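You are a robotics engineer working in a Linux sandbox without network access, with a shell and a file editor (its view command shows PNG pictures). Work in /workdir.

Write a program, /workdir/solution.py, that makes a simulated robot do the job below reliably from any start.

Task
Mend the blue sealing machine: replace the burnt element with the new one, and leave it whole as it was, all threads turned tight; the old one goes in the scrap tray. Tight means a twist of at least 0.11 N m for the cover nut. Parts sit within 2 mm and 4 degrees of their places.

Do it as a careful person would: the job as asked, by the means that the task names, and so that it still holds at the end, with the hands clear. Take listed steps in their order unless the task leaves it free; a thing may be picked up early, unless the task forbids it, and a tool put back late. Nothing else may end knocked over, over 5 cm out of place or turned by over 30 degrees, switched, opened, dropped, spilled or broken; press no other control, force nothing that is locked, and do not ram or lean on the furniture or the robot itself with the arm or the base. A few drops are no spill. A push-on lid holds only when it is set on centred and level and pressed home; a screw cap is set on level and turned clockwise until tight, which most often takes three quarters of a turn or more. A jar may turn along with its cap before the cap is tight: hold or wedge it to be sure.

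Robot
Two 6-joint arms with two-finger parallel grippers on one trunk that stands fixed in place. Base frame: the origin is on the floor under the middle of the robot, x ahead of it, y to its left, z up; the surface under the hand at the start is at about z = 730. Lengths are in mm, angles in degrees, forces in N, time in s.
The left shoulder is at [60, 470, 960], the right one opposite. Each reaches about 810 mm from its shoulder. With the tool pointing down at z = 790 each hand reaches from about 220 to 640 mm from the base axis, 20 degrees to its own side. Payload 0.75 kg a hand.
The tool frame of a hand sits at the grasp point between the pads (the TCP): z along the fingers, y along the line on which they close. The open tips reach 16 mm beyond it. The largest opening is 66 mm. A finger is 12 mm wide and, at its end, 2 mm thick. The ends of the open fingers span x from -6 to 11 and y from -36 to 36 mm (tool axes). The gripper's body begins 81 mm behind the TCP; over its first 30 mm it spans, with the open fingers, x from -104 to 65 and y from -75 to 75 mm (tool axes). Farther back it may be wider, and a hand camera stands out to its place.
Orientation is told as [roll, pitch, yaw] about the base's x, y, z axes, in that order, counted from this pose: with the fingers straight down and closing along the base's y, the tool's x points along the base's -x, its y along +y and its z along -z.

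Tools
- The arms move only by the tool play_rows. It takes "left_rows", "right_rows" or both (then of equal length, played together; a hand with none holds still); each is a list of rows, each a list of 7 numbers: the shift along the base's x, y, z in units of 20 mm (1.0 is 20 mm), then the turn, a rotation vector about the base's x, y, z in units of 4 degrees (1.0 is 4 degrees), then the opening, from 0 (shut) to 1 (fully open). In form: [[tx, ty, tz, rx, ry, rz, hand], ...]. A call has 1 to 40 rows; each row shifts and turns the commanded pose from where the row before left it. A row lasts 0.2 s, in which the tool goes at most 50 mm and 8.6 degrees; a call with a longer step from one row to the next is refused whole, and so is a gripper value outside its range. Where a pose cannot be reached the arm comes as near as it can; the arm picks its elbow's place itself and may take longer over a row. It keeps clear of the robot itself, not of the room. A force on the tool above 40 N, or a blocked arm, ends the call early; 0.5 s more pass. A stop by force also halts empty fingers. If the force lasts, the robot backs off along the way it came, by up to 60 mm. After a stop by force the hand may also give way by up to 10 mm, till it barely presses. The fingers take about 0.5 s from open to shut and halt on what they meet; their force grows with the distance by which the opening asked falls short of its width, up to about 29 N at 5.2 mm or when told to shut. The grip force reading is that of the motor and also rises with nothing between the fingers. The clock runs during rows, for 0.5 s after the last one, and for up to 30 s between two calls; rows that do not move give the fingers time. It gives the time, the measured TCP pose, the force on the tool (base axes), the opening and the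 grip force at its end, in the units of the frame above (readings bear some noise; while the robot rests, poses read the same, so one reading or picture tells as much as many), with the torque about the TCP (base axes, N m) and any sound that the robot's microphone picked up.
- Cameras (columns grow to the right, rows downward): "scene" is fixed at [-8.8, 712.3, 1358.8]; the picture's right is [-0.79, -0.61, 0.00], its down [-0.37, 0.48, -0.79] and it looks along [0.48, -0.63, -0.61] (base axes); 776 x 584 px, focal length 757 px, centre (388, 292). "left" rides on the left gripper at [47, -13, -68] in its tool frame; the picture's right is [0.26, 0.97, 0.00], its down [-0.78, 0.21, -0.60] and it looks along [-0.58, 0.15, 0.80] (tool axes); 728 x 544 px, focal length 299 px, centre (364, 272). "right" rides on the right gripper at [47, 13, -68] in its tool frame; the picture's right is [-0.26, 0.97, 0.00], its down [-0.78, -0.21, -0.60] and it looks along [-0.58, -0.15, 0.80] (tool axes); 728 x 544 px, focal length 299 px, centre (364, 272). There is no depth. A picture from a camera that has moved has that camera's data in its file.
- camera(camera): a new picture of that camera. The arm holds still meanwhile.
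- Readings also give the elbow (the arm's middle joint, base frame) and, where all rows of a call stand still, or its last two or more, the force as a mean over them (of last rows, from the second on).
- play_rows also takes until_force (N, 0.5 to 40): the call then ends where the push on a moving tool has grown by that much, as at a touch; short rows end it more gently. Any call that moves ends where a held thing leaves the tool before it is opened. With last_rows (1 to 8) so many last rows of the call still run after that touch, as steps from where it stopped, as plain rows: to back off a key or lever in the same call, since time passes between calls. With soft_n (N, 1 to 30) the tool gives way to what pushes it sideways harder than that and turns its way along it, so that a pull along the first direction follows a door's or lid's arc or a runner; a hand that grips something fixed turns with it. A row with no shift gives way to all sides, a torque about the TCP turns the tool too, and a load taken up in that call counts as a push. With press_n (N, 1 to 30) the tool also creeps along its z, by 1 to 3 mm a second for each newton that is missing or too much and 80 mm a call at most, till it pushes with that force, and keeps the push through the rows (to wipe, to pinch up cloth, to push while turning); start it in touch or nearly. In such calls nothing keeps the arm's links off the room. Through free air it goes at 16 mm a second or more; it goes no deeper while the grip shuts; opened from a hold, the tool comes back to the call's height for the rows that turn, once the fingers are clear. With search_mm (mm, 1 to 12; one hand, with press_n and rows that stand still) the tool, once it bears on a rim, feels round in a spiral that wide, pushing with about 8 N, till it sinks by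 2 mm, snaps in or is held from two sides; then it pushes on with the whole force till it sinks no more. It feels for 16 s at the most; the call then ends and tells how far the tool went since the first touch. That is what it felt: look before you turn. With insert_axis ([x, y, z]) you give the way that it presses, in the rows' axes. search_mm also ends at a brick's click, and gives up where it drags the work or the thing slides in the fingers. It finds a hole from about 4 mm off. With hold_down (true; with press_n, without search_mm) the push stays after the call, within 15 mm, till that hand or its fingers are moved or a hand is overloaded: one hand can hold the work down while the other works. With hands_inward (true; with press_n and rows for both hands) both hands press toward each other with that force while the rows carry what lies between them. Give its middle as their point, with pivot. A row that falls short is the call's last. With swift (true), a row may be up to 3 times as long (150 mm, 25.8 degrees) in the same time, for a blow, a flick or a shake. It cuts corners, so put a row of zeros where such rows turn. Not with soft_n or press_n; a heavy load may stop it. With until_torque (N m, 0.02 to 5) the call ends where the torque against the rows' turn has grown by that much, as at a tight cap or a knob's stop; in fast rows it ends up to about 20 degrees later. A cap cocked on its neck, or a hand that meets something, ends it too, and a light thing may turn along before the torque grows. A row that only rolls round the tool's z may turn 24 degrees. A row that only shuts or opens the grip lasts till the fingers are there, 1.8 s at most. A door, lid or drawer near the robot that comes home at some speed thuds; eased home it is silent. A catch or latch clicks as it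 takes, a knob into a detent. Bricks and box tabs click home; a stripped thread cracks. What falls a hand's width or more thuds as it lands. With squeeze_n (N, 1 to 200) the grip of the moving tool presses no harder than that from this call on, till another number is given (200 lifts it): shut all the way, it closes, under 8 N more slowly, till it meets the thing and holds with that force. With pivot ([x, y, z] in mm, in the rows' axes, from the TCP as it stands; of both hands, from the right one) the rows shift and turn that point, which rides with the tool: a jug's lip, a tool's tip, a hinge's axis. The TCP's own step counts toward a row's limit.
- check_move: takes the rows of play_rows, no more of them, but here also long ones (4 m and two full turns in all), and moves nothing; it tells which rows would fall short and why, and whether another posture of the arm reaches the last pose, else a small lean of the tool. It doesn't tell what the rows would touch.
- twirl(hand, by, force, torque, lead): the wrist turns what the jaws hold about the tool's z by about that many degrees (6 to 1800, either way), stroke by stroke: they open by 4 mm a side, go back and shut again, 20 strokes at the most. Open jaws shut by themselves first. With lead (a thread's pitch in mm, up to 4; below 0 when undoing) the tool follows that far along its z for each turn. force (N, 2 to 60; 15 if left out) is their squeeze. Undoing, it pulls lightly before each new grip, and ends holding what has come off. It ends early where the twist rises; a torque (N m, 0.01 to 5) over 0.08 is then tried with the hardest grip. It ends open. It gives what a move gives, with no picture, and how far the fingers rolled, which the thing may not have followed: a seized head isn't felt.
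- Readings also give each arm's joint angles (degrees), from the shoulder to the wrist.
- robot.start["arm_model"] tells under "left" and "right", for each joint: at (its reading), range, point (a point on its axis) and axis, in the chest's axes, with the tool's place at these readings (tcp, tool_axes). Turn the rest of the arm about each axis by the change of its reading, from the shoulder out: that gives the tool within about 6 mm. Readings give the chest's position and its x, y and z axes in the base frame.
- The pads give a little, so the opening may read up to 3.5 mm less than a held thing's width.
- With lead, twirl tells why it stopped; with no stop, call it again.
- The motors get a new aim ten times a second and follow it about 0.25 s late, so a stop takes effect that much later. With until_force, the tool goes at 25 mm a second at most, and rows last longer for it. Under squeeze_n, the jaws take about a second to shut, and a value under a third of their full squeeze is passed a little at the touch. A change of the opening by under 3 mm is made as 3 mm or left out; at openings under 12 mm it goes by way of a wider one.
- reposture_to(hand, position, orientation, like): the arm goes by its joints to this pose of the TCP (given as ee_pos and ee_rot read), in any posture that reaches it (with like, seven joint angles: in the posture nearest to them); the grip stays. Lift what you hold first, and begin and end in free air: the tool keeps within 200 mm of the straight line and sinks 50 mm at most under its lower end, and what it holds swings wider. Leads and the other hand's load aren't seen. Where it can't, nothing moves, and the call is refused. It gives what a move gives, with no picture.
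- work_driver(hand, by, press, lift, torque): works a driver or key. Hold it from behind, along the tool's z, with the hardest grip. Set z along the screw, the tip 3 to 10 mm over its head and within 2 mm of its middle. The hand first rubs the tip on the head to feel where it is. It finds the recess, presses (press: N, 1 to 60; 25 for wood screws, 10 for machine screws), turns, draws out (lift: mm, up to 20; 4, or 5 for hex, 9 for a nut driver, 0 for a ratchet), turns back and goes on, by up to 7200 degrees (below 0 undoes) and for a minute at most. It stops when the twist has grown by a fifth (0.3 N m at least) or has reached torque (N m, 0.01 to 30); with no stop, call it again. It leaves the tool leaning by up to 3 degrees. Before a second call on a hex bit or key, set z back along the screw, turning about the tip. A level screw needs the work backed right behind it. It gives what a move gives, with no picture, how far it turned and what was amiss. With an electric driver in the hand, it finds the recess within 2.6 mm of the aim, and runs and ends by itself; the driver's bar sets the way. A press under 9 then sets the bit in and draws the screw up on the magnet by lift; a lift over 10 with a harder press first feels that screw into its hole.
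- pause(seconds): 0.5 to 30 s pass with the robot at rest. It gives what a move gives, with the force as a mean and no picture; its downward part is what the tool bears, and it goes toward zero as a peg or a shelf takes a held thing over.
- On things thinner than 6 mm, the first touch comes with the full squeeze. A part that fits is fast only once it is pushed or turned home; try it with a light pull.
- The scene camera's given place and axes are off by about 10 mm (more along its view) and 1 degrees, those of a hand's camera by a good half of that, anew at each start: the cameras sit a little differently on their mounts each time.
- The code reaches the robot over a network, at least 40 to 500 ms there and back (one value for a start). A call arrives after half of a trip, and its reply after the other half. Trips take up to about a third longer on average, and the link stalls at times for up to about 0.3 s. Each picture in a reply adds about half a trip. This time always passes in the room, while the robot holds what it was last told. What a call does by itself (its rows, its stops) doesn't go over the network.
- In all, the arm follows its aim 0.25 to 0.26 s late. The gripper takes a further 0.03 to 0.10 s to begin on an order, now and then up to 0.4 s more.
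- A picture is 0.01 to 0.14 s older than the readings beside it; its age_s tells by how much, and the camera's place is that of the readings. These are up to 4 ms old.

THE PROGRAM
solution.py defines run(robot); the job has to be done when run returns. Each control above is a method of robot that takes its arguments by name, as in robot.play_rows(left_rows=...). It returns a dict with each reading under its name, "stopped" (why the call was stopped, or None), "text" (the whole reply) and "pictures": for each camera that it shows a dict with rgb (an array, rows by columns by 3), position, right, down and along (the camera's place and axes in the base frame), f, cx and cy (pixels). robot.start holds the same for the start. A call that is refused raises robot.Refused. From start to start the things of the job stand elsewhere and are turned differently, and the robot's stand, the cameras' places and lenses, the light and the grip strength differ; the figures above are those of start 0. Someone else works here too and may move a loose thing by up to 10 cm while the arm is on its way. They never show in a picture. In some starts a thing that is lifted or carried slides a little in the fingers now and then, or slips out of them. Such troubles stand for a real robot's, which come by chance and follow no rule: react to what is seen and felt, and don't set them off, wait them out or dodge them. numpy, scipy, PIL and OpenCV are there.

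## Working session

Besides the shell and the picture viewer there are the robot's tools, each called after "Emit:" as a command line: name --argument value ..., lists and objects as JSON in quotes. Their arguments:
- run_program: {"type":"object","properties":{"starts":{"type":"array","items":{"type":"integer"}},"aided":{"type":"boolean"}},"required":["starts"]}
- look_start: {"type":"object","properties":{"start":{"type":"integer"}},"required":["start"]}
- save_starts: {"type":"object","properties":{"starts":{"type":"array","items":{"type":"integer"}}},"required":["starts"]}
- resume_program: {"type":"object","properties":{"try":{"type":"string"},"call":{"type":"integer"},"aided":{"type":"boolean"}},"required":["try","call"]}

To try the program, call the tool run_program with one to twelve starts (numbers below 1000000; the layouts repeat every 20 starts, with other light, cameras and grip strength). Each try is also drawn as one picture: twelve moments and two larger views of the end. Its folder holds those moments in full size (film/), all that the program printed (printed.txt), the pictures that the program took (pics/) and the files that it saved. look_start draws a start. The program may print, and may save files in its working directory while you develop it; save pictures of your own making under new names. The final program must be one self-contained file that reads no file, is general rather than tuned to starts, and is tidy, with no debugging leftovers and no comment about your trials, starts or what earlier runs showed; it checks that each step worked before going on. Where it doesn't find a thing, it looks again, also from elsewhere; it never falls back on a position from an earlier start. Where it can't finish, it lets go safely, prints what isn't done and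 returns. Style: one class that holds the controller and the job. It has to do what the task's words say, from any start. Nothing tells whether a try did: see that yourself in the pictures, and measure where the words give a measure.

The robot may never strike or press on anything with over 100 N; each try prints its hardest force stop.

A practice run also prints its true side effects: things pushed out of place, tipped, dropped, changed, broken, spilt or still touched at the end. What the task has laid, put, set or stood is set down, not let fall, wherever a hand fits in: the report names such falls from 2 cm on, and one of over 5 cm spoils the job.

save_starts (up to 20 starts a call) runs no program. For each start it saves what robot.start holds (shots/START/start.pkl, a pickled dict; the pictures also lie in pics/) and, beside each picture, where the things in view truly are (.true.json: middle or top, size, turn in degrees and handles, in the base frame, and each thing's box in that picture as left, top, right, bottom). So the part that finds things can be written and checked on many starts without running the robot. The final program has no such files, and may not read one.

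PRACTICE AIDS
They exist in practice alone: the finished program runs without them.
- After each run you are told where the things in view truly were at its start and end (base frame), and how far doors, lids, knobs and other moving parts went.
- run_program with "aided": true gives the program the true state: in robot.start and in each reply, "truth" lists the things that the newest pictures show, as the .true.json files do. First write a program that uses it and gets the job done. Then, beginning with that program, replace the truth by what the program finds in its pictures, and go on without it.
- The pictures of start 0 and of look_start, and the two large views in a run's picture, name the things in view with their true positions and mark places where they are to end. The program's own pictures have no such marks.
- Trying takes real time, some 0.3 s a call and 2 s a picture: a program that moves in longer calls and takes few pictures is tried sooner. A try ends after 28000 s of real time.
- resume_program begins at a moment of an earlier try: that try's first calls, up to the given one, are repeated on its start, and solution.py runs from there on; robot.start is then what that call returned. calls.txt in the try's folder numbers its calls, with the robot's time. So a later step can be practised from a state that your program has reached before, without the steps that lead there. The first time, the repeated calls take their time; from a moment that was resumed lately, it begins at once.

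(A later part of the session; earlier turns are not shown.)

```bash
cd /workdir; cat dev/job.py | sed -n 420,1100p
```

```text
        height = 190 if name == "tray" else max(TRAVEL_Z, pose[2, 3] + 120)
        view = self.view_from(pose[:3, 3], height, 0 if self.radius(pose[:3, 3]) > REACH[0] - 30 else 90 * self.spin)
        if name in self.carriers and self.look(name, view=view):
            return True
        share, pose = self.spot(name, view, pose[:3, 3], 60)
        if share < 0.66:
            return False
        self.attach(name, "board", pose)
        return self.look(name, view=view)

    def locate(self, name):
        """Finds a loose thing: where it was, else round there, else anywhere on the board."""
        stands = [(place, 0) for place in self.lookouts()]
        if name in self.poses:
            last = self.where(name) if name in self.carriers else self.poses[name]
            if self.confirm(name, last):
                return
            stands[:0] = [(last[:3, 3], yaw) for yaw in (0, 110, -110)]
        for place, yaw in stands:
            view = self.view_from(place, 220, yaw)
            share, pose = self.spot(name, view, self.where("tool")[:3, 3], 260)
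            if share > 0.4 and self.confirm(name, pose):
                return
        raise RuntimeError(f"the {name} was not found")

    def find_room(self, name):
        """A bare place on the board where a part can be set down and taken up again."""
        half, held = half_size(name), self.holding() == name
        yaw = yaw_of(self.where(name if held and kind(name) in ROUND else "sealer"))
        marks = [("wood", patch(*np.maximum(half + 10, (22, 26))))]

        def leeway(room):
            tools = [self.grasps(name, room)[0], *([self.carrying(name, room)] if held else [])]
            if held and not self.reachable(raised(tools[-1], TRAVEL_Z)):
                return 0
            return min(13, *(self.clearance(tool, name) for tool in tools))

        lookouts = np.roll(self.lookouts(), 0 if kind(name) in ROUND else -1, axis=0)
        lookouts = lookouts[self.radius(lookouts) < REACH[1]]
        for (margin, spread), lookout in itertools.product(((22, 170), (9, 270)), lookouts):
            view = self.view_from(lookout, 220)
            self.look(view=view)
            rooms = scatter((*lookout, 0, 0, yaw), (spread, spread, 0, 0, 0, 0), 70 * spread)
            rooms = rooms[(self.radius(rooms) > REACH[0]) & (self.radius(rooms) < REACH[1])]
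            rooms = rooms[self.scorer(view, marks)(rooms) > 0.93]
            covered = rooms[:, None, :3] + apply(flat((0, 0, 0), yaw), patch(*half))
            rooms = rooms[self.ground(covered, name, margin).max(1) == 0]
            rooms = rooms[np.argsort(np.linalg.norm(rooms[:, :3] - lookout, axis=1))][:600]
            leeways = [leeway(guessed(room)) for room in rooms]
            if max(leeways, default=0) > margin / 3:
                return guessed(rooms[np.argmax(leeways)])
        raise RuntimeError(f"there is no room for the {name}")

    def room_for(self, name):
        """The room that a part has been given, while nothing else has got there; or else a new one."""
        room = self.rooms.get(name)
        if room is None or self.ground(apply(room, patch(*half_size(name))), name, 5).max() > room[2, 3] + 2:
            self.rooms[name] = self.find_room(name)
        return self.rooms[name]

    def sight_sealer(self, view, centre, radius):
        """How well the whole sealer shows in a picture, and its rough pose in the base frame."""
        guesses = scatter((*centre[:2], BOARD_Z, 0, 0, 0), (radius, radius, 0, 0, 0, 180), 150000)
        score = mark_scorer(view, view["pose"], MARKS["whole sealer"])
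        (guess,), (merit,) = climb(score, guesses, (12, 12, 0, 0, 0, 6), 1)
        return merit, guessed(guess)

    def balance(self, view):
        """Takes the colour cast out of later pictures, going by the board's wood."""
        pixels = project(view, apply(inverse(self.where("camera")), dots(range(-100, 100, 5), range(-300, 300, 5), 0)))
        rgb = pixels_at(view["soft"], pixels[((pixels > 0) & (pixels < view["size"])).all(1)][None])[0]
        red, _, blue = rgb.T
        wood = rgb[(red > 50) & (red < 250) & (red > 1.15 * blue) & (red < 2.5 * blue)]
        if len(wood) > 50:
            self.gains = self.gains * (unit(WOOD) / np.median(unit(wood), axis=0)).astype(np.float32)

    def calibrate(self, _):
        """Finds the sealer, and learns the joints' offsets and the camera's mount from several looks at it."""
        self.offsets, self.poses["cover"] = np.zeros(6), HOMES["cover"]
        for camera in ("scene", "left", "right"):
            merit, self.poses["board"] = self.sight_sealer(self.picture(camera), (400, 0), 400)
            if merit > 0.7:
                break
        else:
            raise RuntimeError("the sealer was not found")
        hand, idle = ("left", "right") if self.poses["board"][1, 3] > 0 else ("right", "left")
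        self.use_hand(idle)
        self.move(inverse(self.poses["board"]) @ upright((330, 470 * self.spin, 1040)))
        self.use_hand(hand)
        self.move(upright((0, 0, 210), 0 if abs(yaw_of(self.poses["board"])) < 90 else 180))
        view = self.picture()
        self.poses["board"] = self.sight_sealer(view, self.poses["board"][:3, 3], 150)[1]
        tool = inverse(self.poses["camera"])
        fingers = [(SHAPES[finger][0], tool @ self.poses[finger]) for finger in FINGERS]
        step = best_step(view, fingers, [], tool, (4, 4, 8, 0, 0, 0))
        self.poses["camera"] = nudge(-step) @ self.poses["camera"]
        doubts = {"joints": (1.5, 1.5, 1.5, 3, 3, 3), "camera": (4, 4, 6, 0.4, 0.4, 0.4),
                  "board": (25, 25, 5, 0.3, 0.3, 5), "cover": (0.7, 0.7, 0, 0, 0, 0.4), "sealer": STILL}
        covariance = np.diag(np.maximum(np.ravel(list(doubts.values())), 1e-3) ** 2)
        reaches = (30, 24, 16, 10, 6, 4, 3)
        for stand in (None, (0, 0, 150, 0, 66), (0, -20, 150, 80, 30), (-10, 0, 150, 170, 50), (0, 40, 140, -90, 20),
                      (-50, 110, 160, -40, 66), (-50, -90, 160, 20, 40), (0, 0, 130, 0, 66)):
            if stand:
                before, self.opening = self.angles, stand[4]
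                self.move(upright(stand[:3], stand[3]))
                covariance[:6, :6] += np.eye(6) * (0.02 + 0.006 * np.abs(self.angles - before)[:5].max()) ** 2
                view, reaches = self.picture(), (16, 10, 6, 4, 3, 3)
            steps, covariance, outlines = self.fit_view(view, doubts, covariance, reaches)
            if share_found(*outlines["sealer"]) < 0.3:
                raise RuntimeError("the sealer is not where it was seen")
            self.offsets = self.offsets + steps.pop("joints")
            for name, step in steps.items():
                self.poses[name] = self.poses[name] @ nudge(step)
            if not stand:
                self.balance(view)
        self.attach("trunk", "board", inverse(self.poses["board"]))
        self.level = self.poses["board"]

    # ---- handling parts ----

    def grasps(self, name, pose):
        """The tool poses that grip a part lying at this pose, the handiest first; the later ones lean."""
        point, pads = GRIPS[kind(name)][0], frame((2, 0, 10))
        if kind(name) in ROUND:
            yaw = yaw_of(self.where("sealer"))
            square = [upright(apply(pose, point), yaw + extra) for extra in (0, -90, 90, -45, 45, 180)]
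        else:
            first = 0 if abs(yaw_of(inverse(self.where("sealer")) @ pose)) < 90 else 180
            square = [pose @ flat((0, 0, 0), first + extra) @ upright(point, -90) for extra in (0, 180)]
        leans = [pads @ frame(axes=turn((0, lean, 0))) @ inverse(pads) for lean in (LEAN, -LEAN)]
        return square + [grasp @ lean for grasp in square for lean in leans if self.carriers[name] != "sealer"]

    def best_grasp(self, name, pose):
        """Which grasp to use: the first that is in reach and has room; round parts get another after a miss."""
        def merit(which, grasp):
            demerits = self.tried.count((name, which)) * self.lies(name) if kind(name) in ROUND else which > 0
            reached = self.reachable(grasp) + self.reachable(raised(grasp, max(TRAVEL_Z - grasp[2, 3], 25)))
            return min(self.clearance(grasp, name), 2.5) - 3 * demerits + 100 * reached
        return int(np.argmax([merit(*option) for option in enumerate(self.grasps(name, pose))]))

    def approach(self, name):
        """Brings the open fingers round a part, looking again and again on the way."""
        guide = "sealer" if self.carriers[name] == "sealer" else name
        self.locate(guide)
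        which = self.best_grasp(name, self.where(name))
        self.tried.append((name, which))
        if self.clearance(self.grasps(name, self.where(name))[which], name) < -8:
            raise RuntimeError(f"the hand has no room at the {name}")
        self.travel(backed(self.grasps(name, self.where(name))[which], 25), GRIPS[kind(name)][2])
        for height in (14, 0, None):
            self.look(guide)
            if guide in self.absent:
                raise RuntimeError(f"the {guide} is not where it was")
            grasp = self.grasps(name, self.where(name))[which]
            if height == 0 and kind(name) in STRIPS and grasp[2, 3] < TIP + 5:
                self.reach(grasp)
                self.press(4)
            elif height is not None:
                self.settle(backed(grasp, height), (1, 1, 1.5 if height else 1), tries=3)

    def pick(self, name):
        """Grips a part and lifts it free; a cap is pulled off its post."""
        self.approach(name)
        pose, width = self.where(name), GRIPS[kind(name)][1]
        self.grip(0, 200)
        if not width - 3.5 < self.sense("width") < width + 1.5:
            self.lose(name)
            raise RuntimeError(f"the fingers missed the {name}")
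        tool, carrier, self.source = self.where("tool"), self.carriers[name], pose
        self.attach(name, "tool", pose @ flat((0, 0, 0), yaw_of(inverse(pose) @ tool) + 90 * (kind(name) not in ROUND)))
        self.poses[name][1, 3] = 0
        for force in (13, 17, 21, 25) if name in CAPS and carrier == "sealer" else ():
            if gap(tool, self.where("tool"))[2] < 3:
                self.press(-force)
        risen = gap(tool, self.where("tool"))[2]
        self.follow(self.path_through([raised(tool, risen + height) for height in (4, 9, 16)], 3))
        self.check_hold()
        if name in NUTS and carrier == "sealer":
            self.look()
        if "sealer" in self.absent or gap(tool, self.where("tool"))[2] < 4:
            self.reach(tool)
            self.release(name, carrier, pose)
            raise RuntimeError(f"the {name} does not come free")
        self.tried = []
        if self.leans_in_hand(name):
            self.rooms.pop(name, None)

    def leans_in_hand(self, name):
        return tilt_of(self.poses[name]) > LEAN / 2

    def fetch(self, name):
        """Takes up a part that is to be fitted; if the hand has to lean for it, it is first moved into the open."""
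        self.pick(name)
        if self.leans_in_hand(name):
            self.put(name)
            self.pick(name)

    def dropped(self):
        """Tells whether the held part has left the fingers; it is then lost."""
        name = self.holding()
        if name and self.sense("width") < GRIPS[kind(name)][1] - 4:
            self.lose(name)
            self.poses[name][2, 3] = self.ground(self.poses[name][:3, 3])
            return True
        return False

    def check_hold(self):
        if self.dropped():
            raise RuntimeError("a part slipped out of the fingers")

    def look_in_hand(self, name):
        """Sees how the held part sits in the fingers, also if it has slid or swung."""
        self.check_hold()
        view = self.picture()
        if not self.look(name, view=view):
            ways = (0,) if kind(name) in ROUND else (0, -12, 12, -24, 24)
            poses = [frame((slide, 0, TIP), turn((0, swing, 0))) @ frame((0, 0, -TIP)) @ self.poses[name]
                     for slide in ways for swing in ways]
            share, pose = self.best_fit(name, "tool", poses, SLIPPED[kind(name)], view)
            if share > 0.55:
                self.poses[name] = pose
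                self.look(name, view=view)

    def carrying(self, name, pose):
        """The tool pose that brings the held part to a pose."""
        return pose @ inverse(self.poses[name])

    def put(self, name, room=None):
        """Sets the held part down, in its own room unless told another."""
        room = self.room_for(name) if room is None else room
        self.travel(raised(self.carrying(name, room), 18))
        self.look_in_hand(name)
        tool = self.carrying(name, room)
        tool = raised(tool, max(room[2, 3] + TIP - tool[2, 3], 0))
        self.settle(raised(tool, 6), (2, 2, 1.5), tries=2)
        self.check_hold()
        self.reach(raised(tool, -2))
        if gap(tool, self.where("tool"))[2] > 8:
            raise RuntimeError(f"the {name} does not come down")
        self.release(name, "board", room)

    def release(self, name, carrier, pose):
        self.press(0)
        self.grip(GRIPS[kind(name)][2])
        self.attach(name, carrier, pose)
        self.move(raised(self.where("tool"), 22), pace=8)

    def seat_pose(self, name, height, shift=(0, 0)):
        """The tool pose that holds a part over its place on the sealer, its underside at a height."""
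        yaw = -90 if name == CAPS[1] else 0
        return self.carrying(name, self.where("sealer") @ flat((*(HOMES[name][:2, 3] + shift), height), yaw))

    def height(self, name):
        return self.off_home(name)[2] + HOMES[name][2, 3]

    def lower(self, name, shift):
        """A light touch on the pins, then nudges; tells whether they slipped into the held part's holes."""
        entry, seat = SEATS[kind(name)]
        self.settle(self.seat_pose(name, entry + 3, shift), (1.3, 1.3, 2.5), tries=3)
        self.reach(self.seat_pose(name, entry - 4, shift), pace=2)
        for _ in range(6):
            self.check_hold()
            entered = self.height(name) < entry - 3.2
            self.reach(self.seat_pose(name, seat - 1.5, self.off_home(name)[:2]) if entered else
                       self.seat_pose(name, self.height(name) - 1.2, shift), pace=2)
            push = self.sense("contact_force")[2]
            if entered and self.height(name) < seat + (4 if push > 13 else 2):
                return True
            if push > 17:
                break
        return False

    def insert(self, name):
        """Sets the held part on its pins, trying further and further round them."""
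        entry = SEATS[kind(name)][0]
        self.travel(self.seat_pose(name, entry + 12))
        for attempt in range(10):
            self.look_in_hand(name)
            if "sealer" in self.absent:
                raise RuntimeError("the sealer is not where it was")
            shift = apply(flat((0, 0, 0), 137.5 * attempt), (0.7 * np.sqrt(attempt), 0, 0))[:2]
            if self.lower(name, shift):
                return
            self.press(0)
            self.move(raised(self.where("tool"), entry + 9 - self.height(name)), pace=3)
        raise RuntimeError(f"the {name} does not go on")

    def swing_in(self):
        """Swings the pressed element to and fro, ever wider, so that an end that rides on its post drops over it."""
        self.press(8)
        self.steer([self.aim + WRIST * (1.2 + 0.8 * t) * np.sin(2 * np.pi * t) for t in np.linspace(0, 3, 76)])

    def face_down(self, name):
        """Looks whether the element lies with the brass of its eyelets underneath."""
        self.locate(name)
        view, pose = self.picture(), inverse(self.where("camera")) @ self.where(name)
        spots = [dots((-5, 5), (-95, -81, 81, 95), 4), *(lathe([(4.5, 4)], post, 12) for post in POSTS)]
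        colours = (pixels_at(view["soft"], project(view, apply(pose, points))[None])[0] + 15 for points in spots)
        plain, *eyelets = (np.median(rgb[:, 1] / rgb[:, 2]) for rgb in colours)
        return max(eyelets) < 1.15 * plain

    def turn_over(self, name):
        """Sweeps the element over the sealer, which holds its long end back so that it swings round in the pads."""
        self.fetch(name)
        first, *sweep = (backed(self.where("sealer") @ frame((x, 0, z), turn((0, lean, 0)) @ DOWN), TIP - 2)
                         for x, z, lean in SWEEP)
        self.travel(first)
        self.grip(0, 6)
        self.follow(self.path_through(sweep, 8))
        self.grip(0, 200)
        self.poses[name] = frame(axes=turn((0, 0, 180))) @ self.poses[name]
        self.put(name)
        if self.face_down(name):
            raise RuntimeError(f"the {name} lies face down")

    # ---- the nuts ----

    def rise(self, nut):
        return self.off_home(nut)[2]

    def on_stud(self, nut):
        return np.linalg.norm(self.off_home(nut)[:2]) < 3 and abs(self.rise(nut)) < THREAD + 4

    def nut_grasp(self, nut, yaw=0.0, deep=False):
        """The tool round a nut on its stud: clear of the cover's ridge, or deep with the nut amid the pads."""
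        tips = PLATE + 8 if deep else max(RIDGE_TOP + 1.3, PLATE + self.rise(nut) + 7)
        return self.over((*HOMES[nut][:2, 3], tips + TIP), yaw) @ frame((-2.3 if deep else -1.0, 0, 0))

    def off_axis(self, nut):
        return np.linalg.norm(gap(self.where("tool"), self.where(nut))[:2])

    def wrist_for(self, pose):
        return self.angles_for(pose, self.angles * (1 - WRIST))[5]

    def straddle(self, nut, pose):
        """Brings the open fingers round a nut: from above, unless they are there already."""
        swing = self.spin * (self.wrist_for(pose) - self.angles[5])
        if abs(swing) > 95:
            self.roll(swing)
        if self.off_axis(nut) > 3 and gap(pose, self.where("tool"))[2] > 8:
            self.settle(raised(pose, self.where(nut)[2, 3] + 21 + TIP - pose[2, 3]), (2, 1.5, 2))
        self.settle(pose, (1.1, 1.5, 1), tries=6)

    def let_nut_go(self, nut, opening):
        """Opens the fingers; if they have crept off the nut's axis, lifts them clear of it."""
        self.press(0)
        self.grip(opening)
        if self.off_axis(nut) > 4.5:
            self.move(raised(self.where("tool"), 18), pace=8)

    def see_nut(self, nut):
        """Looks at a nut between the open fingers, and so at how high it stands."""
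        self.poses[nut] = raised(HOMES[nut], self.rise(nut))
        self.roll(self.spin * (self.wrist_for(self.nut_grasp(nut)) - self.angles[5]))
        if self.look(nut, (0, 0.5, 1, 0, 0, 0)):
            return
        self.locate("sealer")
        self.travel(raised(self.nut_grasp(nut), 15), 30.0)
        if not self.look(nut, (0, 0.5, 3, 0, 0, 0)):
            self.lose(nut)
            raise RuntimeError(f"the {nut} is not on its stud")

    def stroke(self, nut, by, behind):
        """Spins a free nut, gripping lightly unless it is behind, and bearing against any creep of the sealer."""
        crept = (self.where(nut) - HOMES[nut])[:2, 3]
        yaw = -self.spin * self.wrist_for(self.nut_grasp(nut)) - by / 2
        self.straddle(nut, self.nut_grasp(nut, yaw))
        self.grip(0, 8 + 5 * float(np.clip(behind - 1, 0, 2)))
        self.press(5.5, -3 * crept / max(np.linalg.norm(crept), 6))
        self.roll(by)
        self.let_nut_go(nut, 30.0)
        self.see_nut(nut)

    def wrench(self, nut, by, pace, **options):
        """Turns a nut a little with the hardest grip; tells whether the torque stopped it."""
        self.straddle(nut, self.nut_grasp(nut, -by / 2, deep=True))
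        self.grip(0, 200)
        if self.sense("width") < GRIPS["nut"][1] - 3.5:
            raise RuntimeError(f"the fingers missed the {nut}")
        self.press(0)
        stopped = self.roll(by, pace, **options)
        self.let_nut_go(nut, 27.0)
        return "torque" in (stopped or "")

    def go_to_nut(self, nut):
        self.locate("sealer")
        self.travel(raised(self.nut_grasp(nut), 15), 30.0)
        self.see_nut(nut)

    def unscrew(self, nut):
        """Breaks a nut loose and spins it up till it stands free on the end of its thread."""
        self.attach(nut, "sealer")
        self.go_to_nut(nut)
        spun = self.rise(nut) - 0.6
        if spun < 1:
            self.wrench(nut, 70, 6)
            self.move(self.nut_grasp(nut))
            self.grip(30.0)
            spun = 0
        for _ in range(12):
            self.stroke(nut, STROKE, spun - self.rise(nut))
            spun += 0.9 * PITCH
            if spun > THREAD and self.rise(nut) > THREAD - 0.8 * (spun - THREAD):
                return
        raise RuntimeError(f"the {nut} does not come loose")

    def tighten(self, nut):
        """Spins a nut down to just above its seat, then turns it till the torque rises and the pads slip."""
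        if self.on_stud(nut) and (self.carriers[nut] == "sealer" or self.rise(nut) < THREAD - 1.5):
            self.attach(nut, "sealer")
            self.go_to_nut(nut)
            left = self.rise(nut) - 1
        else:
            self.fetch(nut)
            self.insert(nut)
            self.let_nut_go(nut, 30.0)
            self.attach(nut, "sealer", self.where("sealer") @ raised(HOMES[nut], THREAD))
            self.see_nut(nut)
            left = THREAD
        while (rise := max(left, self.rise(nut) - 2)) > 0.6:
            if left < -4:
                self.lose(nut)
                raise RuntimeError(f"the {nut} does not go down")
            by = min(STROKE, 360 * (rise - 0.3) / PITCH)
            self.stroke(nut, -by, self.rise(nut) - max(left, 1))
            left -= by / 360 * PITCH
        self.grip(27.0)
        if not any(self.wrench(nut, -80, 3, until_torque=TIGHT) for _ in range(20)):
            raise RuntimeError(f"the {nut} does not get tight")
        for _ in range(2):
            self.wrench(nut, -24, 1)
        self.move(raised(self.where("tool"), 20), pace=8)
        self.check_home(nut)

    # ---- the job ----

    def check_home(self, name):
        """Looks from above whether a part sits in its place."""
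        self.attach(name, "sealer", self.where("sealer") @ HOMES[name])
        place = apply(self.where("sealer"), HOMES[name][:3, 3] * (0, 0.5, 0))
        for yaw in (0, -45):
            view = self.view_from(place, TRAVEL_Z, yaw)
            if self.look(name, SEATED[kind(name)], view, 0.45 if kind(name) in ROUND else 0.75):
                if abs(self.off_home(name)[2]) < 2.5 and tilt_of(self.poses[name]) < 2:
                    return
        self.lose(name)
        raise RuntimeError(f"the {name} does not sit in its place")

    def survey(self, name):
        """Finds the new element, and notes the two blocks that bear it as things in the hand's way."""
        self.locate(name)
        if self.where(name)[2, 3] > 10:
            self.attach("blocks", "board", self.where(name))

    def park(self, name):
        """Takes a part off the sealer and sets it down on the board."""
        if not self.lies(name):
            if name in NUTS and self.on_stud(name):
                self.unscrew(name)
            self.room_for(name)
            self.pick(name)
            self.put(name)
            if not self.look(name):
                self.locate(name)
        if not self.lies(name):
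            raise RuntimeError(f"the {name} does not lie on the board")

    def in_tray(self, name):
        """Looks whether a part lies in the tray, which is made its room."""
        self.locate("tray")
        self.rooms[name] = self.where("tray") @ frame((0, 0, 4))
        if self.carriers[name] == "board":
            self.locate(name)
        ends = apply(inverse(self.where("tray")) @ self.where(name), dots((0,), (-98, 98), 0))
        return (np.abs(ends) < (36, 125, 9)).all()

    def scrap(self, name):
        if not self.in_tray(name):
            self.pick(name)
            self.in_tray(name)
            self.put(name)
            if not self.in_tray(name):
                raise RuntimeError(f"the {name} is not in the tray")

    def fit(self, name):
        """Takes a part up and sets it on its pins; a cap is pressed till it snaps."""
        if name == "cover" and self.lies(name):
            self.travel(self.over((0, 20, 135), -90), 66.0)
            if not self.look():
                self.locate("sealer")
        if name == NEW:
            self.rooms.setdefault(name, self.where(name))
            if self.face_down(name):
                self.turn_over(name)
        self.fetch(name)
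        self.replies = ""
        self.insert(name)
        if name == NEW:
            self.swing_in()
        for force in (14, 20, 26) if name in CAPS else ():
            self.press(force)
            if "snap" in self.replies:
                break
        self.release(name, "sealer", self.where("sealer") @ HOMES[name])
        self.check_home(name)
        if name in CAPS and self.replies.rfind("snap") <= self.replies.rfind("pop"):
            raise RuntimeError(f"the {name} did not snap on")

    def inspect(self, name):
        """A last look at the tray and at every outer part of the sealer."""
        self.scrap(OLD)
        self.locate(name)
        view = self.picture()
        for part in (*NUTS, *CAPS, "cover"):
            if not self.look(part, SEATED[kind(part)], view):
                self.check_home(part)

    def recover(self):
        """After a mishap: lifts the hand clear, sets down what it holds and finds what is lost."""
        if not self.hand:
            return
        self.dropped()
        held = self.holding()
        if held in self.rooms and np.linalg.norm(gap(self.where(held), self.rooms[held])[:3]) < 50:
            del self.rooms[held]
        self.press(0)
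        if not self.holding() and self.opening == 0:
            self.grip(min(self.sense("width") + 8, 66))
        self.reach(self.lifted(self.where("tool"), TRAVEL_Z), pace=10)
        if not self.dropped() and self.holding():
            self.put(self.holding())
        for name in HOMES:
            if name in self.poses and name not in self.carriers:
                self.locate(name)

    def attempt(self, action, *arguments):
        """Does something; gives what went wrong, if anything."""
        try:
            action(*arguments)
        except (RuntimeError, ValueError, LookupError, self.robot.Refused) as mishap:
            return str(mishap)
        return None

    def run(self):
        """Takes the steps in order; after a mishap it recovers and takes that step again."""
        mishaps = []
        while self.todo and len(mishaps) < 6:
            step, name = self.todo[0]
            mishap = (mishaps and self.attempt(self.recover)) or self.attempt(getattr(self, step), name)
            if mishap:
                mishaps.append(mishap)
            else:
                mishaps, self.todo = [], self.todo[1:]
        if self.todo:
            if self.attempt(self.recover) and self.holding():
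                self.attempt(self.put, self.holding(), self.source)
            print(f"Stopped because {mishaps[-1]}. Not done:", "; ".join(" ".join(step) for step in self.todo))
        else:
            self.attempt(self.travel, self.over((-20, 0, 240)))
            print("The sealer is mended.")
```

```bash
cd /workdir; cat dev/model.py; cat dev/debug.py; cat dev/m0.py; cat dev/m11.py
```

```text
# ---- the things of the job and the arm ----

# The sealer's frame lies on the work board under the middle of its body, y away from the hinge, z up.
# A part's frame lies in the middle of its underside, y along its length. The robot's trunk is in the base frame.
BOARD_Z = 740.0
DECK, PLATE, BED, STRIP = 57.0, 59.0, 63.0, 67.0
RIDGE_TOP, STUD_TOP, POST_TOP = 70.0, 71.5, 75.0
THREAD, PITCH = 6.0, 1.0
STUDS = [(-28.0, 42.0), (28.0, -42.0)]
POSTS = [(0.0, 88.0), (0.0, -88.0)]
NUTS, CAPS, ELEMENTS = ("nut 1", "nut 2"), ("cap 1", "cap 2"), ("old element", "new element")
OLD, NEW = ELEMENTS
HOMES = {**{nut: frame((*stud, PLATE)) for nut, stud in zip(NUTS, STUDS)},
         **{cap: frame((*post, STRIP)) for cap, post in zip(CAPS, POSTS)},
         "cover": frame((0, 0, DECK)), OLD: frame((0, 0, BED)), NEW: frame((0, 0, BED))}

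BODY = box((-40, -135, 0), (40, 135, DECK), 4)
EYELETS = [lathe([(5.75, 3.9), (5.75, 4)], post, 24) for post in POSTS]
TIP = 16.0
FINGER_END = np.array([(-2.15, 0.26, TIP), (7.75, 0.26, TIP), (8.15, 1.5, TIP), (-2.15, 1.5, TIP),
                       (-5.45, 0.26, -14), (10.25, 0.26, -14), (14.45, 13.75, -14), (-5.45, 13.75, -14)])
FINGER_ROOT = np.array([*FINGER_END[4:], (-20, 0.26, -60), (15, 0.26, -60), (27, 36, -45), (-11, 36, -45)])
FINGER_LINK = np.array(box((-14, 8, -70), (12, 62, -24)))
FINGERS = {"finger 0": -1, "finger 1": 1}
SHAPES = {
    "sealer": [
        solid(BODY, "blue", lambda x, y, z: (z > 8) & (abs(y) > 75)),
        solid(BODY, "blue", lambda x, y, z: (z > 8) & (abs(y) <= 75), hides=False, under=("cover",)),
        solid(box((-21, -137, DECK), (21, -115, 109))),
        solid(box((-16, -365, 86), (16, -115, 116))),
        solid(box((-8, -325, 110), (8, -180, 134))),
        solid(box((-51, -102, 18), (-40, -78, 42))),
        solid(box((-4.3, -98, BED - 1), (4.3, 98, BED)), "not blue", under=ELEMENTS),
        *(solid(lathe([(2.4, BED), (2.4, 72), (1.3, POST_TOP)], post, 20), "brown", lambda x, y, z: z > BED + 1,
                under=ELEMENTS, spacing=1) for post in POSTS),
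        *(solid(lathe([(3, DECK), (3, STUD_TOP - 0.7), (2.3, STUD_TOP)], stud, 20), "not blue",
                lambda x, y, z: z > DECK + 3, under=("cover",), spacing=1) for stud in STUDS)],
    "nut": [solid(lathe([(10.75, 4.8), (11.15, 5.3), (11.15, 16.3), (10.75, 17)]), "any"),
            solid(lathe([(3.1, 16.9), (3.1, 17)], sides=20), "dark", hides=False, spacing=1)],
    "cap": [solid(lathe([(7.65, 0), (7.97, 13.7), (7.1, 15)]), "red")],
    "cover": [
        solid(box((-38, -70, 0), (38, 70, 2)), "steel", lambda x, y, z: (abs(x) > 13) & (abs(x) < 35)),
        solid(box((-38, -70, 0), (38, 70, 2)), "steel", lambda x, y, z: abs(x) > 37, hides=False, under=("cover",)),
        solid(box((-11, -70, 2), (11, 70, RIDGE_TOP - DECK)), "brown", lambda x, y, z: (z > 12.9) & (abs(y) < 69)),
        *(solid(lathe([(3.8, 0.9), (3.8, 1.1)], stud, 24), "any", hides=False, under=("cover",), spacing=1)
          for stud in STUDS)],
    "old": [solid(box((-7, -98, 0), (7, 98, 4)), "dark", under=(OLD,)),
            *(solid(eyelet, "yellow", hides=False, under=CAPS, spacing=2.5) for eyelet in EYELETS)],
    "new": [solid(box((-7, -98, 0), (7, 98, 4))),
            solid(box((-7, -98, 3.9), (7, 98, 4)), "pale", hides=False, under=("cover",)),
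            *(solid(eyelet, "not pale", hides=False, under=CAPS) for eyelet in EYELETS),
            *(solid(lathe([(2.85, 3.9), (2.85, 4)], post, 20), "dark", hides=False, under=(NEW,), spacing=0.7)
              for post in POSTS)],
    "blocks": [solid(box((-5, y - 5, -14), (5, y + 5, -0.5))) for y in (-60, 60)],
    "trunk": [solid(box((-200, -700, BOARD_Z), (180, 700, 850)), spacing=100)],
    "tray": [solid([p for x in (-30, 30) for y in (-115, 115) for p in lathe([(10, 0), (10, 22)], (x, y), 16)],
                   "yellow", lambda x, y, z: z > 21, hides=False),
             solid(box((-35, -120, 0), (35, 120, 4)))],
    **{finger: [solid(FINGER_END * (1, side, 1), "dark", lambda x, y, z: (z > -13.9) & ((x > 0) | (abs(y) < 0.3))),
                solid(FINGER_ROOT * (1, side, 1)), solid(FINGER_LINK * (1, side, 1))]
       for finger, side in FINGERS.items()},
}
# Points on and round an element.
MIDDLE, FLANKS = dots((-4, 4), range(-75, 76, 15), 4), dots((-13, 13), range(-90, 91, 20), 4)
ENDS, BEYOND = dots((-4, 4), (-78, 78), 4), dots((-3, 3), (-104, 104), 4)
# For each kind of thing: colours, and points in its frame that show them.
MARKS = {
    "whole sealer": [("blue", dots((-30, -18, 18, 30), (-105, -85, 80, 95, 110, 125), DECK)),
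                     ("blue", dots((-12, 12), (-135, -150, -165, -180), 100)),
                     ("not blue", dots((-20, 0, 20), (-50, -25, 0, 25, 50), 65) + dots((0,), (230, 260), 65)),
                     ("red", dots((0,), (-88, 88), 78))],
    "sealer": [("blue", dots((-34, -20, 20, 34), (-108, -90, 80, 104, 128), DECK)), ("not blue", rim(50, 145, DECK))],
    "nut": [("grey", lathe([(7, 17)], sides=12)), ("not grey", lathe([(21, 17)], sides=16))],
    "cap": [("red", lathe([(4, 15)], sides=8)), ("not red", lathe([(17, 15)], sides=16))],
    "cover": [("grey", dots((-33, -18, 18, 33), range(-64, 65, 16), 2)), ("not grey", rim(45, 77, 2)),
              ("brown", dots((-6, 6), range(-64, 65, 16), 13))],
    "old": [("dark", MIDDLE), ("not dark", FLANKS), ("dark", ENDS), ("not dark", BEYOND), ("not yellow", MIDDLE)],
    "new": [("pale", MIDDLE), ("not pale", FLANKS), ("pale", ENDS), ("not pale", BEYOND + dots((0,), (-88, 88), 4))],
    "tray": [("yellow", rim(32, 117, 20)), ("not yellow", rim(50, 135, 20))],
}
WOOD = np.array([168.0, 148.0, 112.0])
TWINS = {name: other for pair in (NUTS, CAPS, ELEMENTS) for name, other in (pair, pair[::-1])}

# For each kind of part: the grasp point in its frame, its width and the opening to come with.
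GRIPS = {"nut": ((2, 0, 22), 22.5, 32), "cap": ((0, 0, 19), 16, 27), "cover": ((0, 0, 21), 22, 34),
         "old": ((0, 0, 13.5), 14, 26), "new": ((0, 48, 13.5), 14, 26)}
# Heights of a part's underside: where it meets the tips of its pins, and where it comes to rest on them.
SEATS = {"nut": (STUD_TOP - 0.8, PLATE + THREAD), "cap": (POST_TOP, STRIP), "cover": (STUD_TOP, DECK),
         "new": (POST_TOP, BED)}
STROKE = 334.0  # the wrist's longest turn
TIGHT = 0.12  # N m
LEAN = 22.0  # of the hand, where it cannot come square to a part
# The way of the pads across the sealer that turns an element over: x, z and the hand's lean.
SWEEP = [(-163, 135, 45), (-143, 135, 45), (-113, 162, 30), (-78, 181, 15), (-40, 188, 0), (22, 163, 0), (68, 118, 0),
         (75, 68, 0)]
TRAVEL_Z = 145.0
REACH = (260.0, 560.0)  # level distances from the shoulder at which the hand works well
# Places round the sealer from which the board is looked over.
LOOKOUTS = [(-165, 40), (-10, 240), (-110, -330), (-90, 60), (-110, -130), (-110, 260), (70, 100), (70, -150)]
STEPS = [("calibrate", "arm"), ("locate", "tray"), ("survey", NEW),
         *(("park", name) for name in (*NUTS, "cover", *CAPS)), ("scrap", OLD),
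         *(("fit", name) for name in (NEW, *CAPS, "cover")), *(("tighten", nut) for nut in NUTS), ("inspect", "sealer")]

# The arm: which of the seven readings are joints, and per joint the range left spare, its dead band,
# the lead that bears the arm's weight (all degrees) and its stiffness (N m a radian).
DOWN = np.diag([-1.0, 1.0, -1.0])
JOINTS = [0, 1, 3, 4, 5, 6]
SPARE = np.array([3, 3, 3, 3, 3, 10])
FRICTION = np.array([0.22, 0.65, 0.35, 0.25, 0.12, 0.42])
SAG = np.array([0.0, -0.68, -0.5, 0.0, 0.0, 0.0])
STIFFNESS = np.array([43.0, 265.0, 250.0, 10.0, 37.0, 10.4])
WRIST = np.eye(6)[5]
STILL = np.zeros(6)

# How far a body may be from where it is believed to be: mm along, and degrees about, its own axes.
LEVEL = (0, 0, 1.2, 0.3, 0.3, 0)
SLID = (2.5, 2.5, 0, 0, 0, 1.0)
PLAY = (0.6, 0.6, 0, 0, 0, 0.3)
ROUND = ("nut", "cap")
STRIPS = ("old", "new")
LOOSE = {**dict.fromkeys(ROUND, (3, 3, 0.3, 0, 0, 0)), **dict.fromkeys(STRIPS, (3, 3, 1, 0, 0, 1.5)),
         "cover": (3, 3, 0.3, 0, 0, 1.5), "tray": (4, 4, 0.3, 0, 0, 2), "sealer": SLID}
ASKEW = {**dict.fromkeys(STRIPS, (3, 3, 2, 1.5, 0, 1.5)), "cover": (3, 3, 2, 1.5, 1.5, 1.5)}
HELD = {**dict.fromkeys(ROUND, (2, 0.3, 1, 0, 0, 0)), **dict.fromkeys((*STRIPS, "cover"), (0.5, 2, 1, 1, 0.3, 0.5))}
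SLIPPED = {**dict.fromkeys(ROUND, (5, 0, 4, 0, 4, 0)), **dict.fromkeys((*STRIPS, "cover"), (0, 5, 3, 4, 0, 0))}
SEATED = {"nut": (0.3, 0.3, 2, 0, 0, 0), "cap": (0.3, 0.3, 2, 0, 0, 0), "cover": (1, 1, 1, 0.5, 0.5, 0.6),
          "new": (0.4, 0.4, 1, 1, 0, 0.2)}
# The ways in which a thing that is sought may lie: how high over the ground, and how far from that it may be.
LYING = {**dict.fromkeys(ROUND, [(0, (4, 4, 5, 0, 0, 0))]),
         **dict.fromkeys(STRIPS, [(0, (4, 6, 2, 0, 0, 2)), (14, (4, 6, 2, 0, 0, 2)), (5, (4, 6, 8, 4, 0, 2))]),
         **dict.fromkeys(("tray", "sealer"), [(0, (6, 6, 0, 0, 0, 2))]),
         "cover": [(0, (6, 6, 2, 0, 0, 3)), (0, (6, 6, 8, 5, 5, 3))]}


def kind(name):
    return name if name in SHAPES else name.split()[0]


def upright(position, yaw=0.0):
    """Pose of the tool pointing straight down."""
    return flat(position, yaw) @ frame(axes=DOWN)


def half_size(name):
    return np.abs(SHAPES[kind(name)][0]["corners"][:, :2]).max(0)


def hand_points(opening):
    """Points over the fingers and the gripper's body, in the tool's frame."""
    finger = [corners[:4] + share * (corners[4:] - corners[:4])
              for corners in (FINGER_END, FINGER_ROOT) for share in np.linspace(0, 1, 9)]
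    link = dots((-18, 18), (0, 8, 17, 26), -16) + dots((-18, 18), (34, 42), -35)
    finger = np.vstack([*finger, link]) + (0, opening / 2, 0)
    return np.vstack([finger, finger * (1, -1, 1), dots(np.linspace(-104, 65, 12), np.linspace(-75, 75, 11), -81)])


import os as _os
import pickle as _pickle
import traceback as _traceback
from PIL import Image as _Image
np.set_printoptions(precision=2, suppress=True, linewidth=200)
_log = None


def log(*a):
    global _log
    _log = _log or open("log.txt", "w", buffering=1)
    print(*a, file=_log)


class Counted:
    def __init__(self, robot, calls=0):
        self._robot, self.calls, self.start, self.Refused = robot, calls, robot.start, robot.Refused
        self.truth = {}

    def __getattr__(self, name):
        def call(**k):
            self.calls += 1
            reply = getattr(self._robot, name)(**k)
            if reply.get("truth"):
                self.truth = reply["truth"]
            skip = ("stops so far", "t:", "left_", "right_", "chest", "left joints", "right joints")
            text = " | ".join(l for l in reply["text"].split("\n") if l.strip() and not l.startswith(skip))
            if text and name != "camera":
                log(f"   [{self.calls}] {text[:300]}")
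            return reply
        return call


def draw(view, bodies, placed, scale=2):
    image = cv2.resize(view["rgb"], None, fx=scale, fy=scale, interpolation=cv2.INTER_CUBIC).clip(0, 255).astype(np.uint8)
    scene = [(s, p) for b, p in zip(bodies, placed) for s in b]
    for shape, pose in scene:
        if shape["colour"]:
            for p in outline(view, shape, pose, scene)[1]:
                cv2.circle(image, tuple(np.rint(((p + .5) * scale - .5) * 16).astype(int)), 10, (0, 255, 0), -1, cv2.LINE_AA, 4)
    return image


class Dev(Mender):
    shots = 0
    trace = False

    def __init__(self, robot, state=None):
        if state is None:
            super().__init__(Counted(robot))
        else:
            d = _pickle.load(open("/workdir/runs/" + state + ".pkl", "rb"))
            self.__dict__.update(d["state"])
            self.robot = Counted(robot, d.get("calls", 0))
            Dev.shots = d.get("shots", 0)
            self.__dict__.setdefault("rooms", {})
            self.__dict__.setdefault("absent", set())
            self.__dict__.setdefault("tried", [])
            self.ranges = np.array(robot.start["arm_model"][self.hand]["range"])[JOINTS] if "arm_model" in robot.start else np.array([[-175, 175], [-104, 70], [2, 178], [-175, 175], [-105, 126], [-175, 175]])
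            self.todo = [t for t in self.todo if not (t[0] == "fit" and t[1] in NUTS)]

    def truth(self, name):
        return [t["centre"] + [t["yaw"], t["tilt"]] for t in self.robot.truth if name in t["name"] and "yaw" in t and "centre" in t]

    def say(self, tag=""):
        tool = self.where("tool")
        rel = inverse(self.where("sealer")) @ tool
        log(f"{tag} [{self.robot.calls}] t={self.now['t']} p={rel[:3, 3]} yaw={yaw_of(rel):.1f} tilt={np.degrees(rel[:2, 2])} F={self.sense('contact_force')} M={self.sense('moment')} w={self.sense('width')} g={self.sense('gripper_force')} lag={self.aim - self.angles - SAG}")

    def steer(self, aims, rest=2, **options):
        stopped = super().steer(aims, rest, **options)
        if "sealer" in self.poses and hasattr(self, "angles"):
            self.say("      .")
        return stopped

    def state(self):
        state = {k: v for k, v in self.__dict__.items() if k not in ("robot", "now", "replies")}
        state["replies"] = ""
        state["now"] = {k: v for k, v in self.now.items() if k not in ("pictures", "truth")}
        return state

    def dump(self, name, **more):
        _pickle.dump({"state": self.state(), "calls": self.robot.calls, "shots": Dev.shots, **more}, open(name + ".pkl", "wb"))

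    def checkpoint(self, name):
        self.dump(name)
        log("== checkpoint", name, self.robot.calls, self.now["t"])

    def keep(self, view, **more):
        Dev.shots += 1
        slim = {k: v for k, v in view.items() if k not in ("rgb", "soft")}
        jpg = cv2.imencode(".jpg", view["rgb"].clip(0, 255).astype(np.uint8), [cv2.IMWRITE_JPEG_QUALITY, 96, cv2.IMWRITE_JPEG_SAMPLING_FACTOR, cv2.IMWRITE_JPEG_SAMPLING_FACTOR_444])[1]
        self.dump(f"look{Dev.shots:03d}", view=slim, jpg=jpg, truth=self.robot.truth, **more)

    quiet = False

    def fit_view(self, view, doubts, covariance=None, reaches=(6, 4, 3)):
        steps, covariance, outlines = super().fit_view(view, doubts, covariance, reaches)
        if not Dev.quiet:
            layout = self.layout(steps)
            self.keep(view, doubts=doubts, x=np.ravel(list(steps.values())), placed=[inverse(layout["camera"]) @ layout[n] for n in self.bodies()])
            log(f"look {Dev.shots} [{self.robot.calls}]", " ".join(f"{n}:{share_found(*outlines[n]):.2f}/{outlines[n][0].sum():.0f}{s[np.array(doubts[n]) > 0]}" for n, s in steps.items()))
        return steps, covariance, outlines

    def best_fit(self, name, carrier, poses, doubt, view):
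        Dev.quiet = True
        best = super().best_fit(name, carrier, poses, doubt, view)
        Dev.quiet = False
        pose = best[1] if best[1] is None else self.where(carrier) @ best[1]
        self.keep(view, spot=(name, (best[0], pose)))
        log(f"spot {Dev.shots} [{self.robot.calls}] {name} in {carrier} of {len(poses)} {best[0]:.2f}", pose is not None and f"{pose[:3, 3]} yaw {yaw_of(pose):.1f} tilt {tilt_of(pose):.1f}")
        return best

    def sight_sealer(self, *a):
        r = super().sight_sealer(*a)
        log("sight", r[0], r[1][:3, 3], yaw_of(r[1]))
        return r

    def truths(self):
        short = {"new element": "new", "non-stick cover": "cover", "terminal cap": "cap", "cover nut": "nut", "burnt element": "old", "blue sealing machine": "sealer", "scrap tray": "tray"}
        return " ".join(f"{short[t['name']]}({','.join(str(int(v)) for v in t['centre'])};{t['yaw']:.0f};{t['tilt']:.0f})" for t in self.robot.truth if t["name"] in short and "yaw" in t and "centre" in t)

    def attempt(self, action, *arguments):
        def wrapped(*a):
            try:
                action(*a)
            except Exception as mishap:
                self.mishaps = getattr(self, "mishaps", 0) + 1
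                log("== MISHAP", action.__name__, a, repr(mishap), " <- ".join(f.name for f in _traceback.extract_tb(mishap.__traceback__)[::-1]))
                log("   truth", self.truths())
                print(f"mishap t={self.now['t']:.0f} call {self.robot.calls}", action.__name__, *[x for x in a if isinstance(x, str)], str(mishap)[:90])
                self.checkpoint(f"mishap{self.mishaps}")
                raise
        result = super().attempt(wrapped, *arguments)
        if not result and self.todo and action.__name__ == self.todo[0][0]:
            log("   truth", self.truths())
            todo, self.todo = self.todo, self.todo[1:]
            self.checkpoint("_".join(todo[0]).replace(" ", ""))
            self.todo = todo
        return result

    def see_nut(self, nut):
        super().see_nut(nut)
        log(f"   rise {self.rise(nut):.2f}", self.truth("cover nut"), self.truth("blue"))

    def wrench(self, nut, by, pace, **options):
        result = super().wrench(nut, by, pace, **options)
        log("   wrench", by, result, apply(inverse(self.where("tool")), self.where(nut)[:3, 3]))
        return result


def run(robot):
    Dev(robot).run()

def resumed(robot):
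    import glob
    for f in glob.glob("/workdir/runs/*/*.pkl"):
        if "/look" in f or not any(w in f for w in WANT):
            continue
        d = _pickle.load(open(f, "rb"))
        now = d["state"]["now"]
        if abs(now["t"] - robot.start["t"]) < 3 and np.linalg.norm(np.subtract(now[d["state"]["hand"] + "_ee_pos"], robot.start[d["state"]["hand"] + "_ee_pos"])) < 2:
            print("resumed", f)
            return Dev(robot, f[len("/workdir/runs/"):-4])
    raise SystemExit("no checkpoint")


WANT = ["063_start302/mishap1.", "063_start319/scrap_oldelement."]


def run(robot):
    d = resumed(robot)
    print(d.attempt(d.recover))
    usual = GRIPS["old"]
    GRIPS["old"] = GRIPS["new"]
    d.rooms.pop(OLD, None)
    Dev.face_down = lambda self, name: False
    print(d.attempt(d.turn_over, OLD))
    GRIPS["old"] = usual
    d.lose(OLD)
    log("== lost")
    print(d.attempt(d.recover))
    print(d.attempt(d.scrap, OLD))
```

```bash
cd /workdir; ls runs/071_start414 runs/071_start430 | head -40; head -40 runs/071_start414/log.txt | cut -c1-260; cat runs/071_start414/calls.txt | head -20
```

```text
runs/071_start414:
calls.txt
film
film.png
log.txt
mishap1.pkl
mishap2.pkl
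mishap3.pkl
mishap4.pkl
mishap5.pkl
mishap6.pkl
pics
printed.txt
solution.py

runs/071_start430:
calibrate_arm.pkl
calls.txt
film
film.png
fit_cap1.pkl
fit_cap2.pkl
fit_cover.pkl
fit_newelement.pkl
locate_tray.pkl
log.txt
look001.pkl
look002.pkl
look003.pkl
look004.pkl
look005.pkl
look006.pkl
look007.pkl
look008.pkl
look009.pkl
look010.pkl
look011.pkl
look012.pkl
look013.pkl
look014.pkl
sight 0.9936320988530275 [370.45 206.18 740.  ] -0.2446803958969716
   [2] stopped in row 40 (right hand): the arm was blocked; the commanded pose is now the measured one
      . [2] t=10.4 p=[ 201.42 -647.03  351.  ] yaw=0.9 tilt=[1.39 0.52] F=[-5.6, 0.1, -5.3] M=[0.08, 0.07, 0.02] w=66.0 g=0.1 lag=[0.   0.68 0.5  0.   0.   0.  ]
== MISHAP calibrate ('arm',) RuntimeError('a move was stopped in row 40 (right hand): the arm was blocked; the commanded pose is now the measured one') move <- calibrate <- wrapped
   truth 
== checkpoint mishap1 2 10.4
      . [3] t=11.8 p=[ 203.02 -646.92  350.4 ] yaw=0.8 tilt=[1.59 0.52] F=[3.4, -0.3, -0.5] M=[-0.02, -0.1, -0.01] w=66.0 g=0.1 lag=[-0.01  0.37 -0.94  0.02  0.77 -0.09]
      . [4] t=13.1 p=[ 203.02 -646.92  350.8 ] yaw=0.8 tilt=[1.69 0.52] F=[2.5, -1.4, -0.8] M=[-0.05, -0.07, -0.02] w=66.0 g=0.1 lag=[-0.01  0.33 -0.76  0.02  0.73 -0.09]
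sight 0.994559303538638 [370.75 204.98 740.  ] -0.13622245712260767
   [6] right hand out of reach, approached as far as the arm can: row 1 (row 1: joint 3, 5 at its end (1 is at the shoulder); short by 12.0 mm and 1.0 degrees)
      . [6] t=15.2 p=[ 201.49 -646.31  351.4 ] yaw=0.7 tilt=[1.69 0.52] F=[2.8, 0.2, -1.2] M=[-0.06, -0.07, 0.01] w=66.0 g=0.1 lag=[ -3.22  33.03 -91.93  -0.29  61.05  -3.24]
== MISHAP calibrate ('arm',) RuntimeError('a move fell short') move <- calibrate <- wrapped
   truth 
== checkpoint mishap2 6 15.2
      . [7] t=16.5 p=[ 200.29 -644.41  354.3 ] yaw=0.7 tilt=[1.99 0.52] F=[-0.9, -1.1, -5.0] M=[-0.05, -0.01, 0.05] w=66.0 g=0.0 lag=[-0.23  0.09  0.51  0.02 -0.3  -0.22]
      . [8] t=17.8 p=[ 200.29 -644.31  354.7 ] yaw=0.7 tilt=[2.09 0.52] F=[-1.0, -1.5, -4.7] M=[-0.05, 0.03, 0.09] w=66.0 g=0.0 lag=[-0.24  0.05  0.68  0.03 -0.33 -0.23]
sight 0.9946149977013813 [371.41 203.59 740.  ] -0.2874397708841712
   [10] right hand out of reach, approached as far as the arm can: row 1 (row 1: joint 3, 5 at its end (1 is at the shoulder); short by 10.0 mm and 1.0 degrees)
      . [10] t=19.9 p=[ 201.11 -641.79  355.1 ] yaw=0.8 tilt=[2.09 0.63] F=[0.0, -1.4, -5.2] M=[0.01, -0.05, 0.1] w=66.0 g=0.0 lag=[ -3.49  33.2  -91.42  -0.38  60.76  -3.56]
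== MISHAP calibrate ('arm',) RuntimeError('a move fell short') move <- calibrate <- wrapped
   truth 
== checkpoint mishap3 10 19.9
      . [11] t=21.2 p=[ 200.3  -638.59  362.8 ] yaw=0.8 tilt=[2.88 1.14] F=[-5.3, -0.4, -8.3] M=[-0.07, 0.08, 0.07] w=66.0 g=0.1 lag=[-0.19  2.82 -4.13 -0.53  2.14 -0.46]
      . [12] t=22.6 p=[ 200.2  -638.49  362.9 ] yaw=0.8 tilt=[2.88 1.14] F=[-4.2, -0.5, -6.6] M=[-0.09, 0.08, 0.07] w=66.0 g=0.0 lag=[-0.2   2.79 -4.04 -0.53  2.08 -0.48]
sight 0.9946042266452358 [370.75 204.98 740.  ] -0.13622245712260767
   [14] right hand out of reach, approached as far as the arm can: row 1 (row 1: joint 3, 5 at its end (1 is at the shoulder); short by 10.0 mm and 1.0 degrees)
      . [14] t=24.7 p=[ 195.18 -640.32  371.4 ] yaw=0.7 tilt=[3.68 1.14] F=[6.8, 0.7, 7.8] M=[-0.04, -0.05, 0.05] w=66.0 g=0.0 lag=[ -3.74  35.72 -92.85  -0.88  61.31  -4.1 ]
== MISHAP calibrate ('arm',) RuntimeError('a move fell short') move <- calibrate <- wrapped
   truth 
== checkpoint mishap4 14 24.7
      . [15] t=26.0 p=[ 196.16 -634.22  370.4 ] yaw=1.0 tilt=[3.77 1.66] F=[4.0, 0.1, 1.2] M=[-0.05, -0.03, 0.02] w=66.0 g=0.0 lag=[-0.49  0.13 -0.54 -0.58  0.54 -0.52]
      . [16] t=27.3 p=[ 196.06 -634.12  370.6 ] yaw=1.0 tilt=[3.77 1.66] F=[3.6, 0.0, 1.5] M=[-0.03, -0.1, 0.06] w=66.0 g=0.1 lag=[-0.5   0.21 -0.66 -0.58  0.59 -0.53]
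sight 0.9946605612502429 [370.69 206.17 740.  ] -0.5766929627825997
   [18] right hand out of reach, approached as far as the arm can: row 1 (row 1: joint 3, 5 at its end (1 is at the shoulder); short by 10.0 mm and 1.0 degrees)
      . [18] t=29.4 p=[ 198.71 -633.9   376.3 ] yaw=1.5 tilt=[4.45 1.71] F=[7.1, -0.1, 8.8] M=[-0.05, -0.06, 0.05] w=66.0 g=0.1 lag=[ -4.27  35.77 -91.81  -1.42  61.05  -4.65]
== MISHAP calibrate ('arm',) RuntimeError('a move fell short') move <- calibrate <- wrapped
   truth 
== checkpoint mishap5 18 29.4
      . [19] t=30.7 p=[ 199.36 -629.89  373.5 ] yaw=1.5 tilt=[4.05 2.  ] F=[4.1, 0.1, 1.7] M=[-0.03, -0.1, 0.08] w=66.0 g=0.0 lag=[-0.33  0.02 -0.73 -0.36  0.34 -0.53]
      . [20] t=32.0 p=[ 199.26 -629.79  373.8 ] yaw=1.5 tilt=[4.15 2.  ] F=[3.5, 0.0, 0.3] M=[-0.04, -0.12, 0.03] w=66.0 g=0.1 lag=[-0.34 -0.19 -0.22 -0.36  0.14 -0.55]
1 0.2 s camera
2 10.4 s play_rows
3 11.8 s play_rows
4 13.1 s play_rows
5 13.3 s camera
6 15.2 s play_rows
7 16.5 s play_rows
8 17.8 s play_rows
9 18.1 s camera
10 19.9 s play_rows
11 21.2 s play_rows
12 22.6 s play_rows
13 22.8 s camera
14 24.7 s play_rows
15 26.0 s play_rows
16 27.3 s play_rows
17 27.5 s camera
18 29.4 s play_rows
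19 30.7 s play_rows
20 32.0 s play_rows
```

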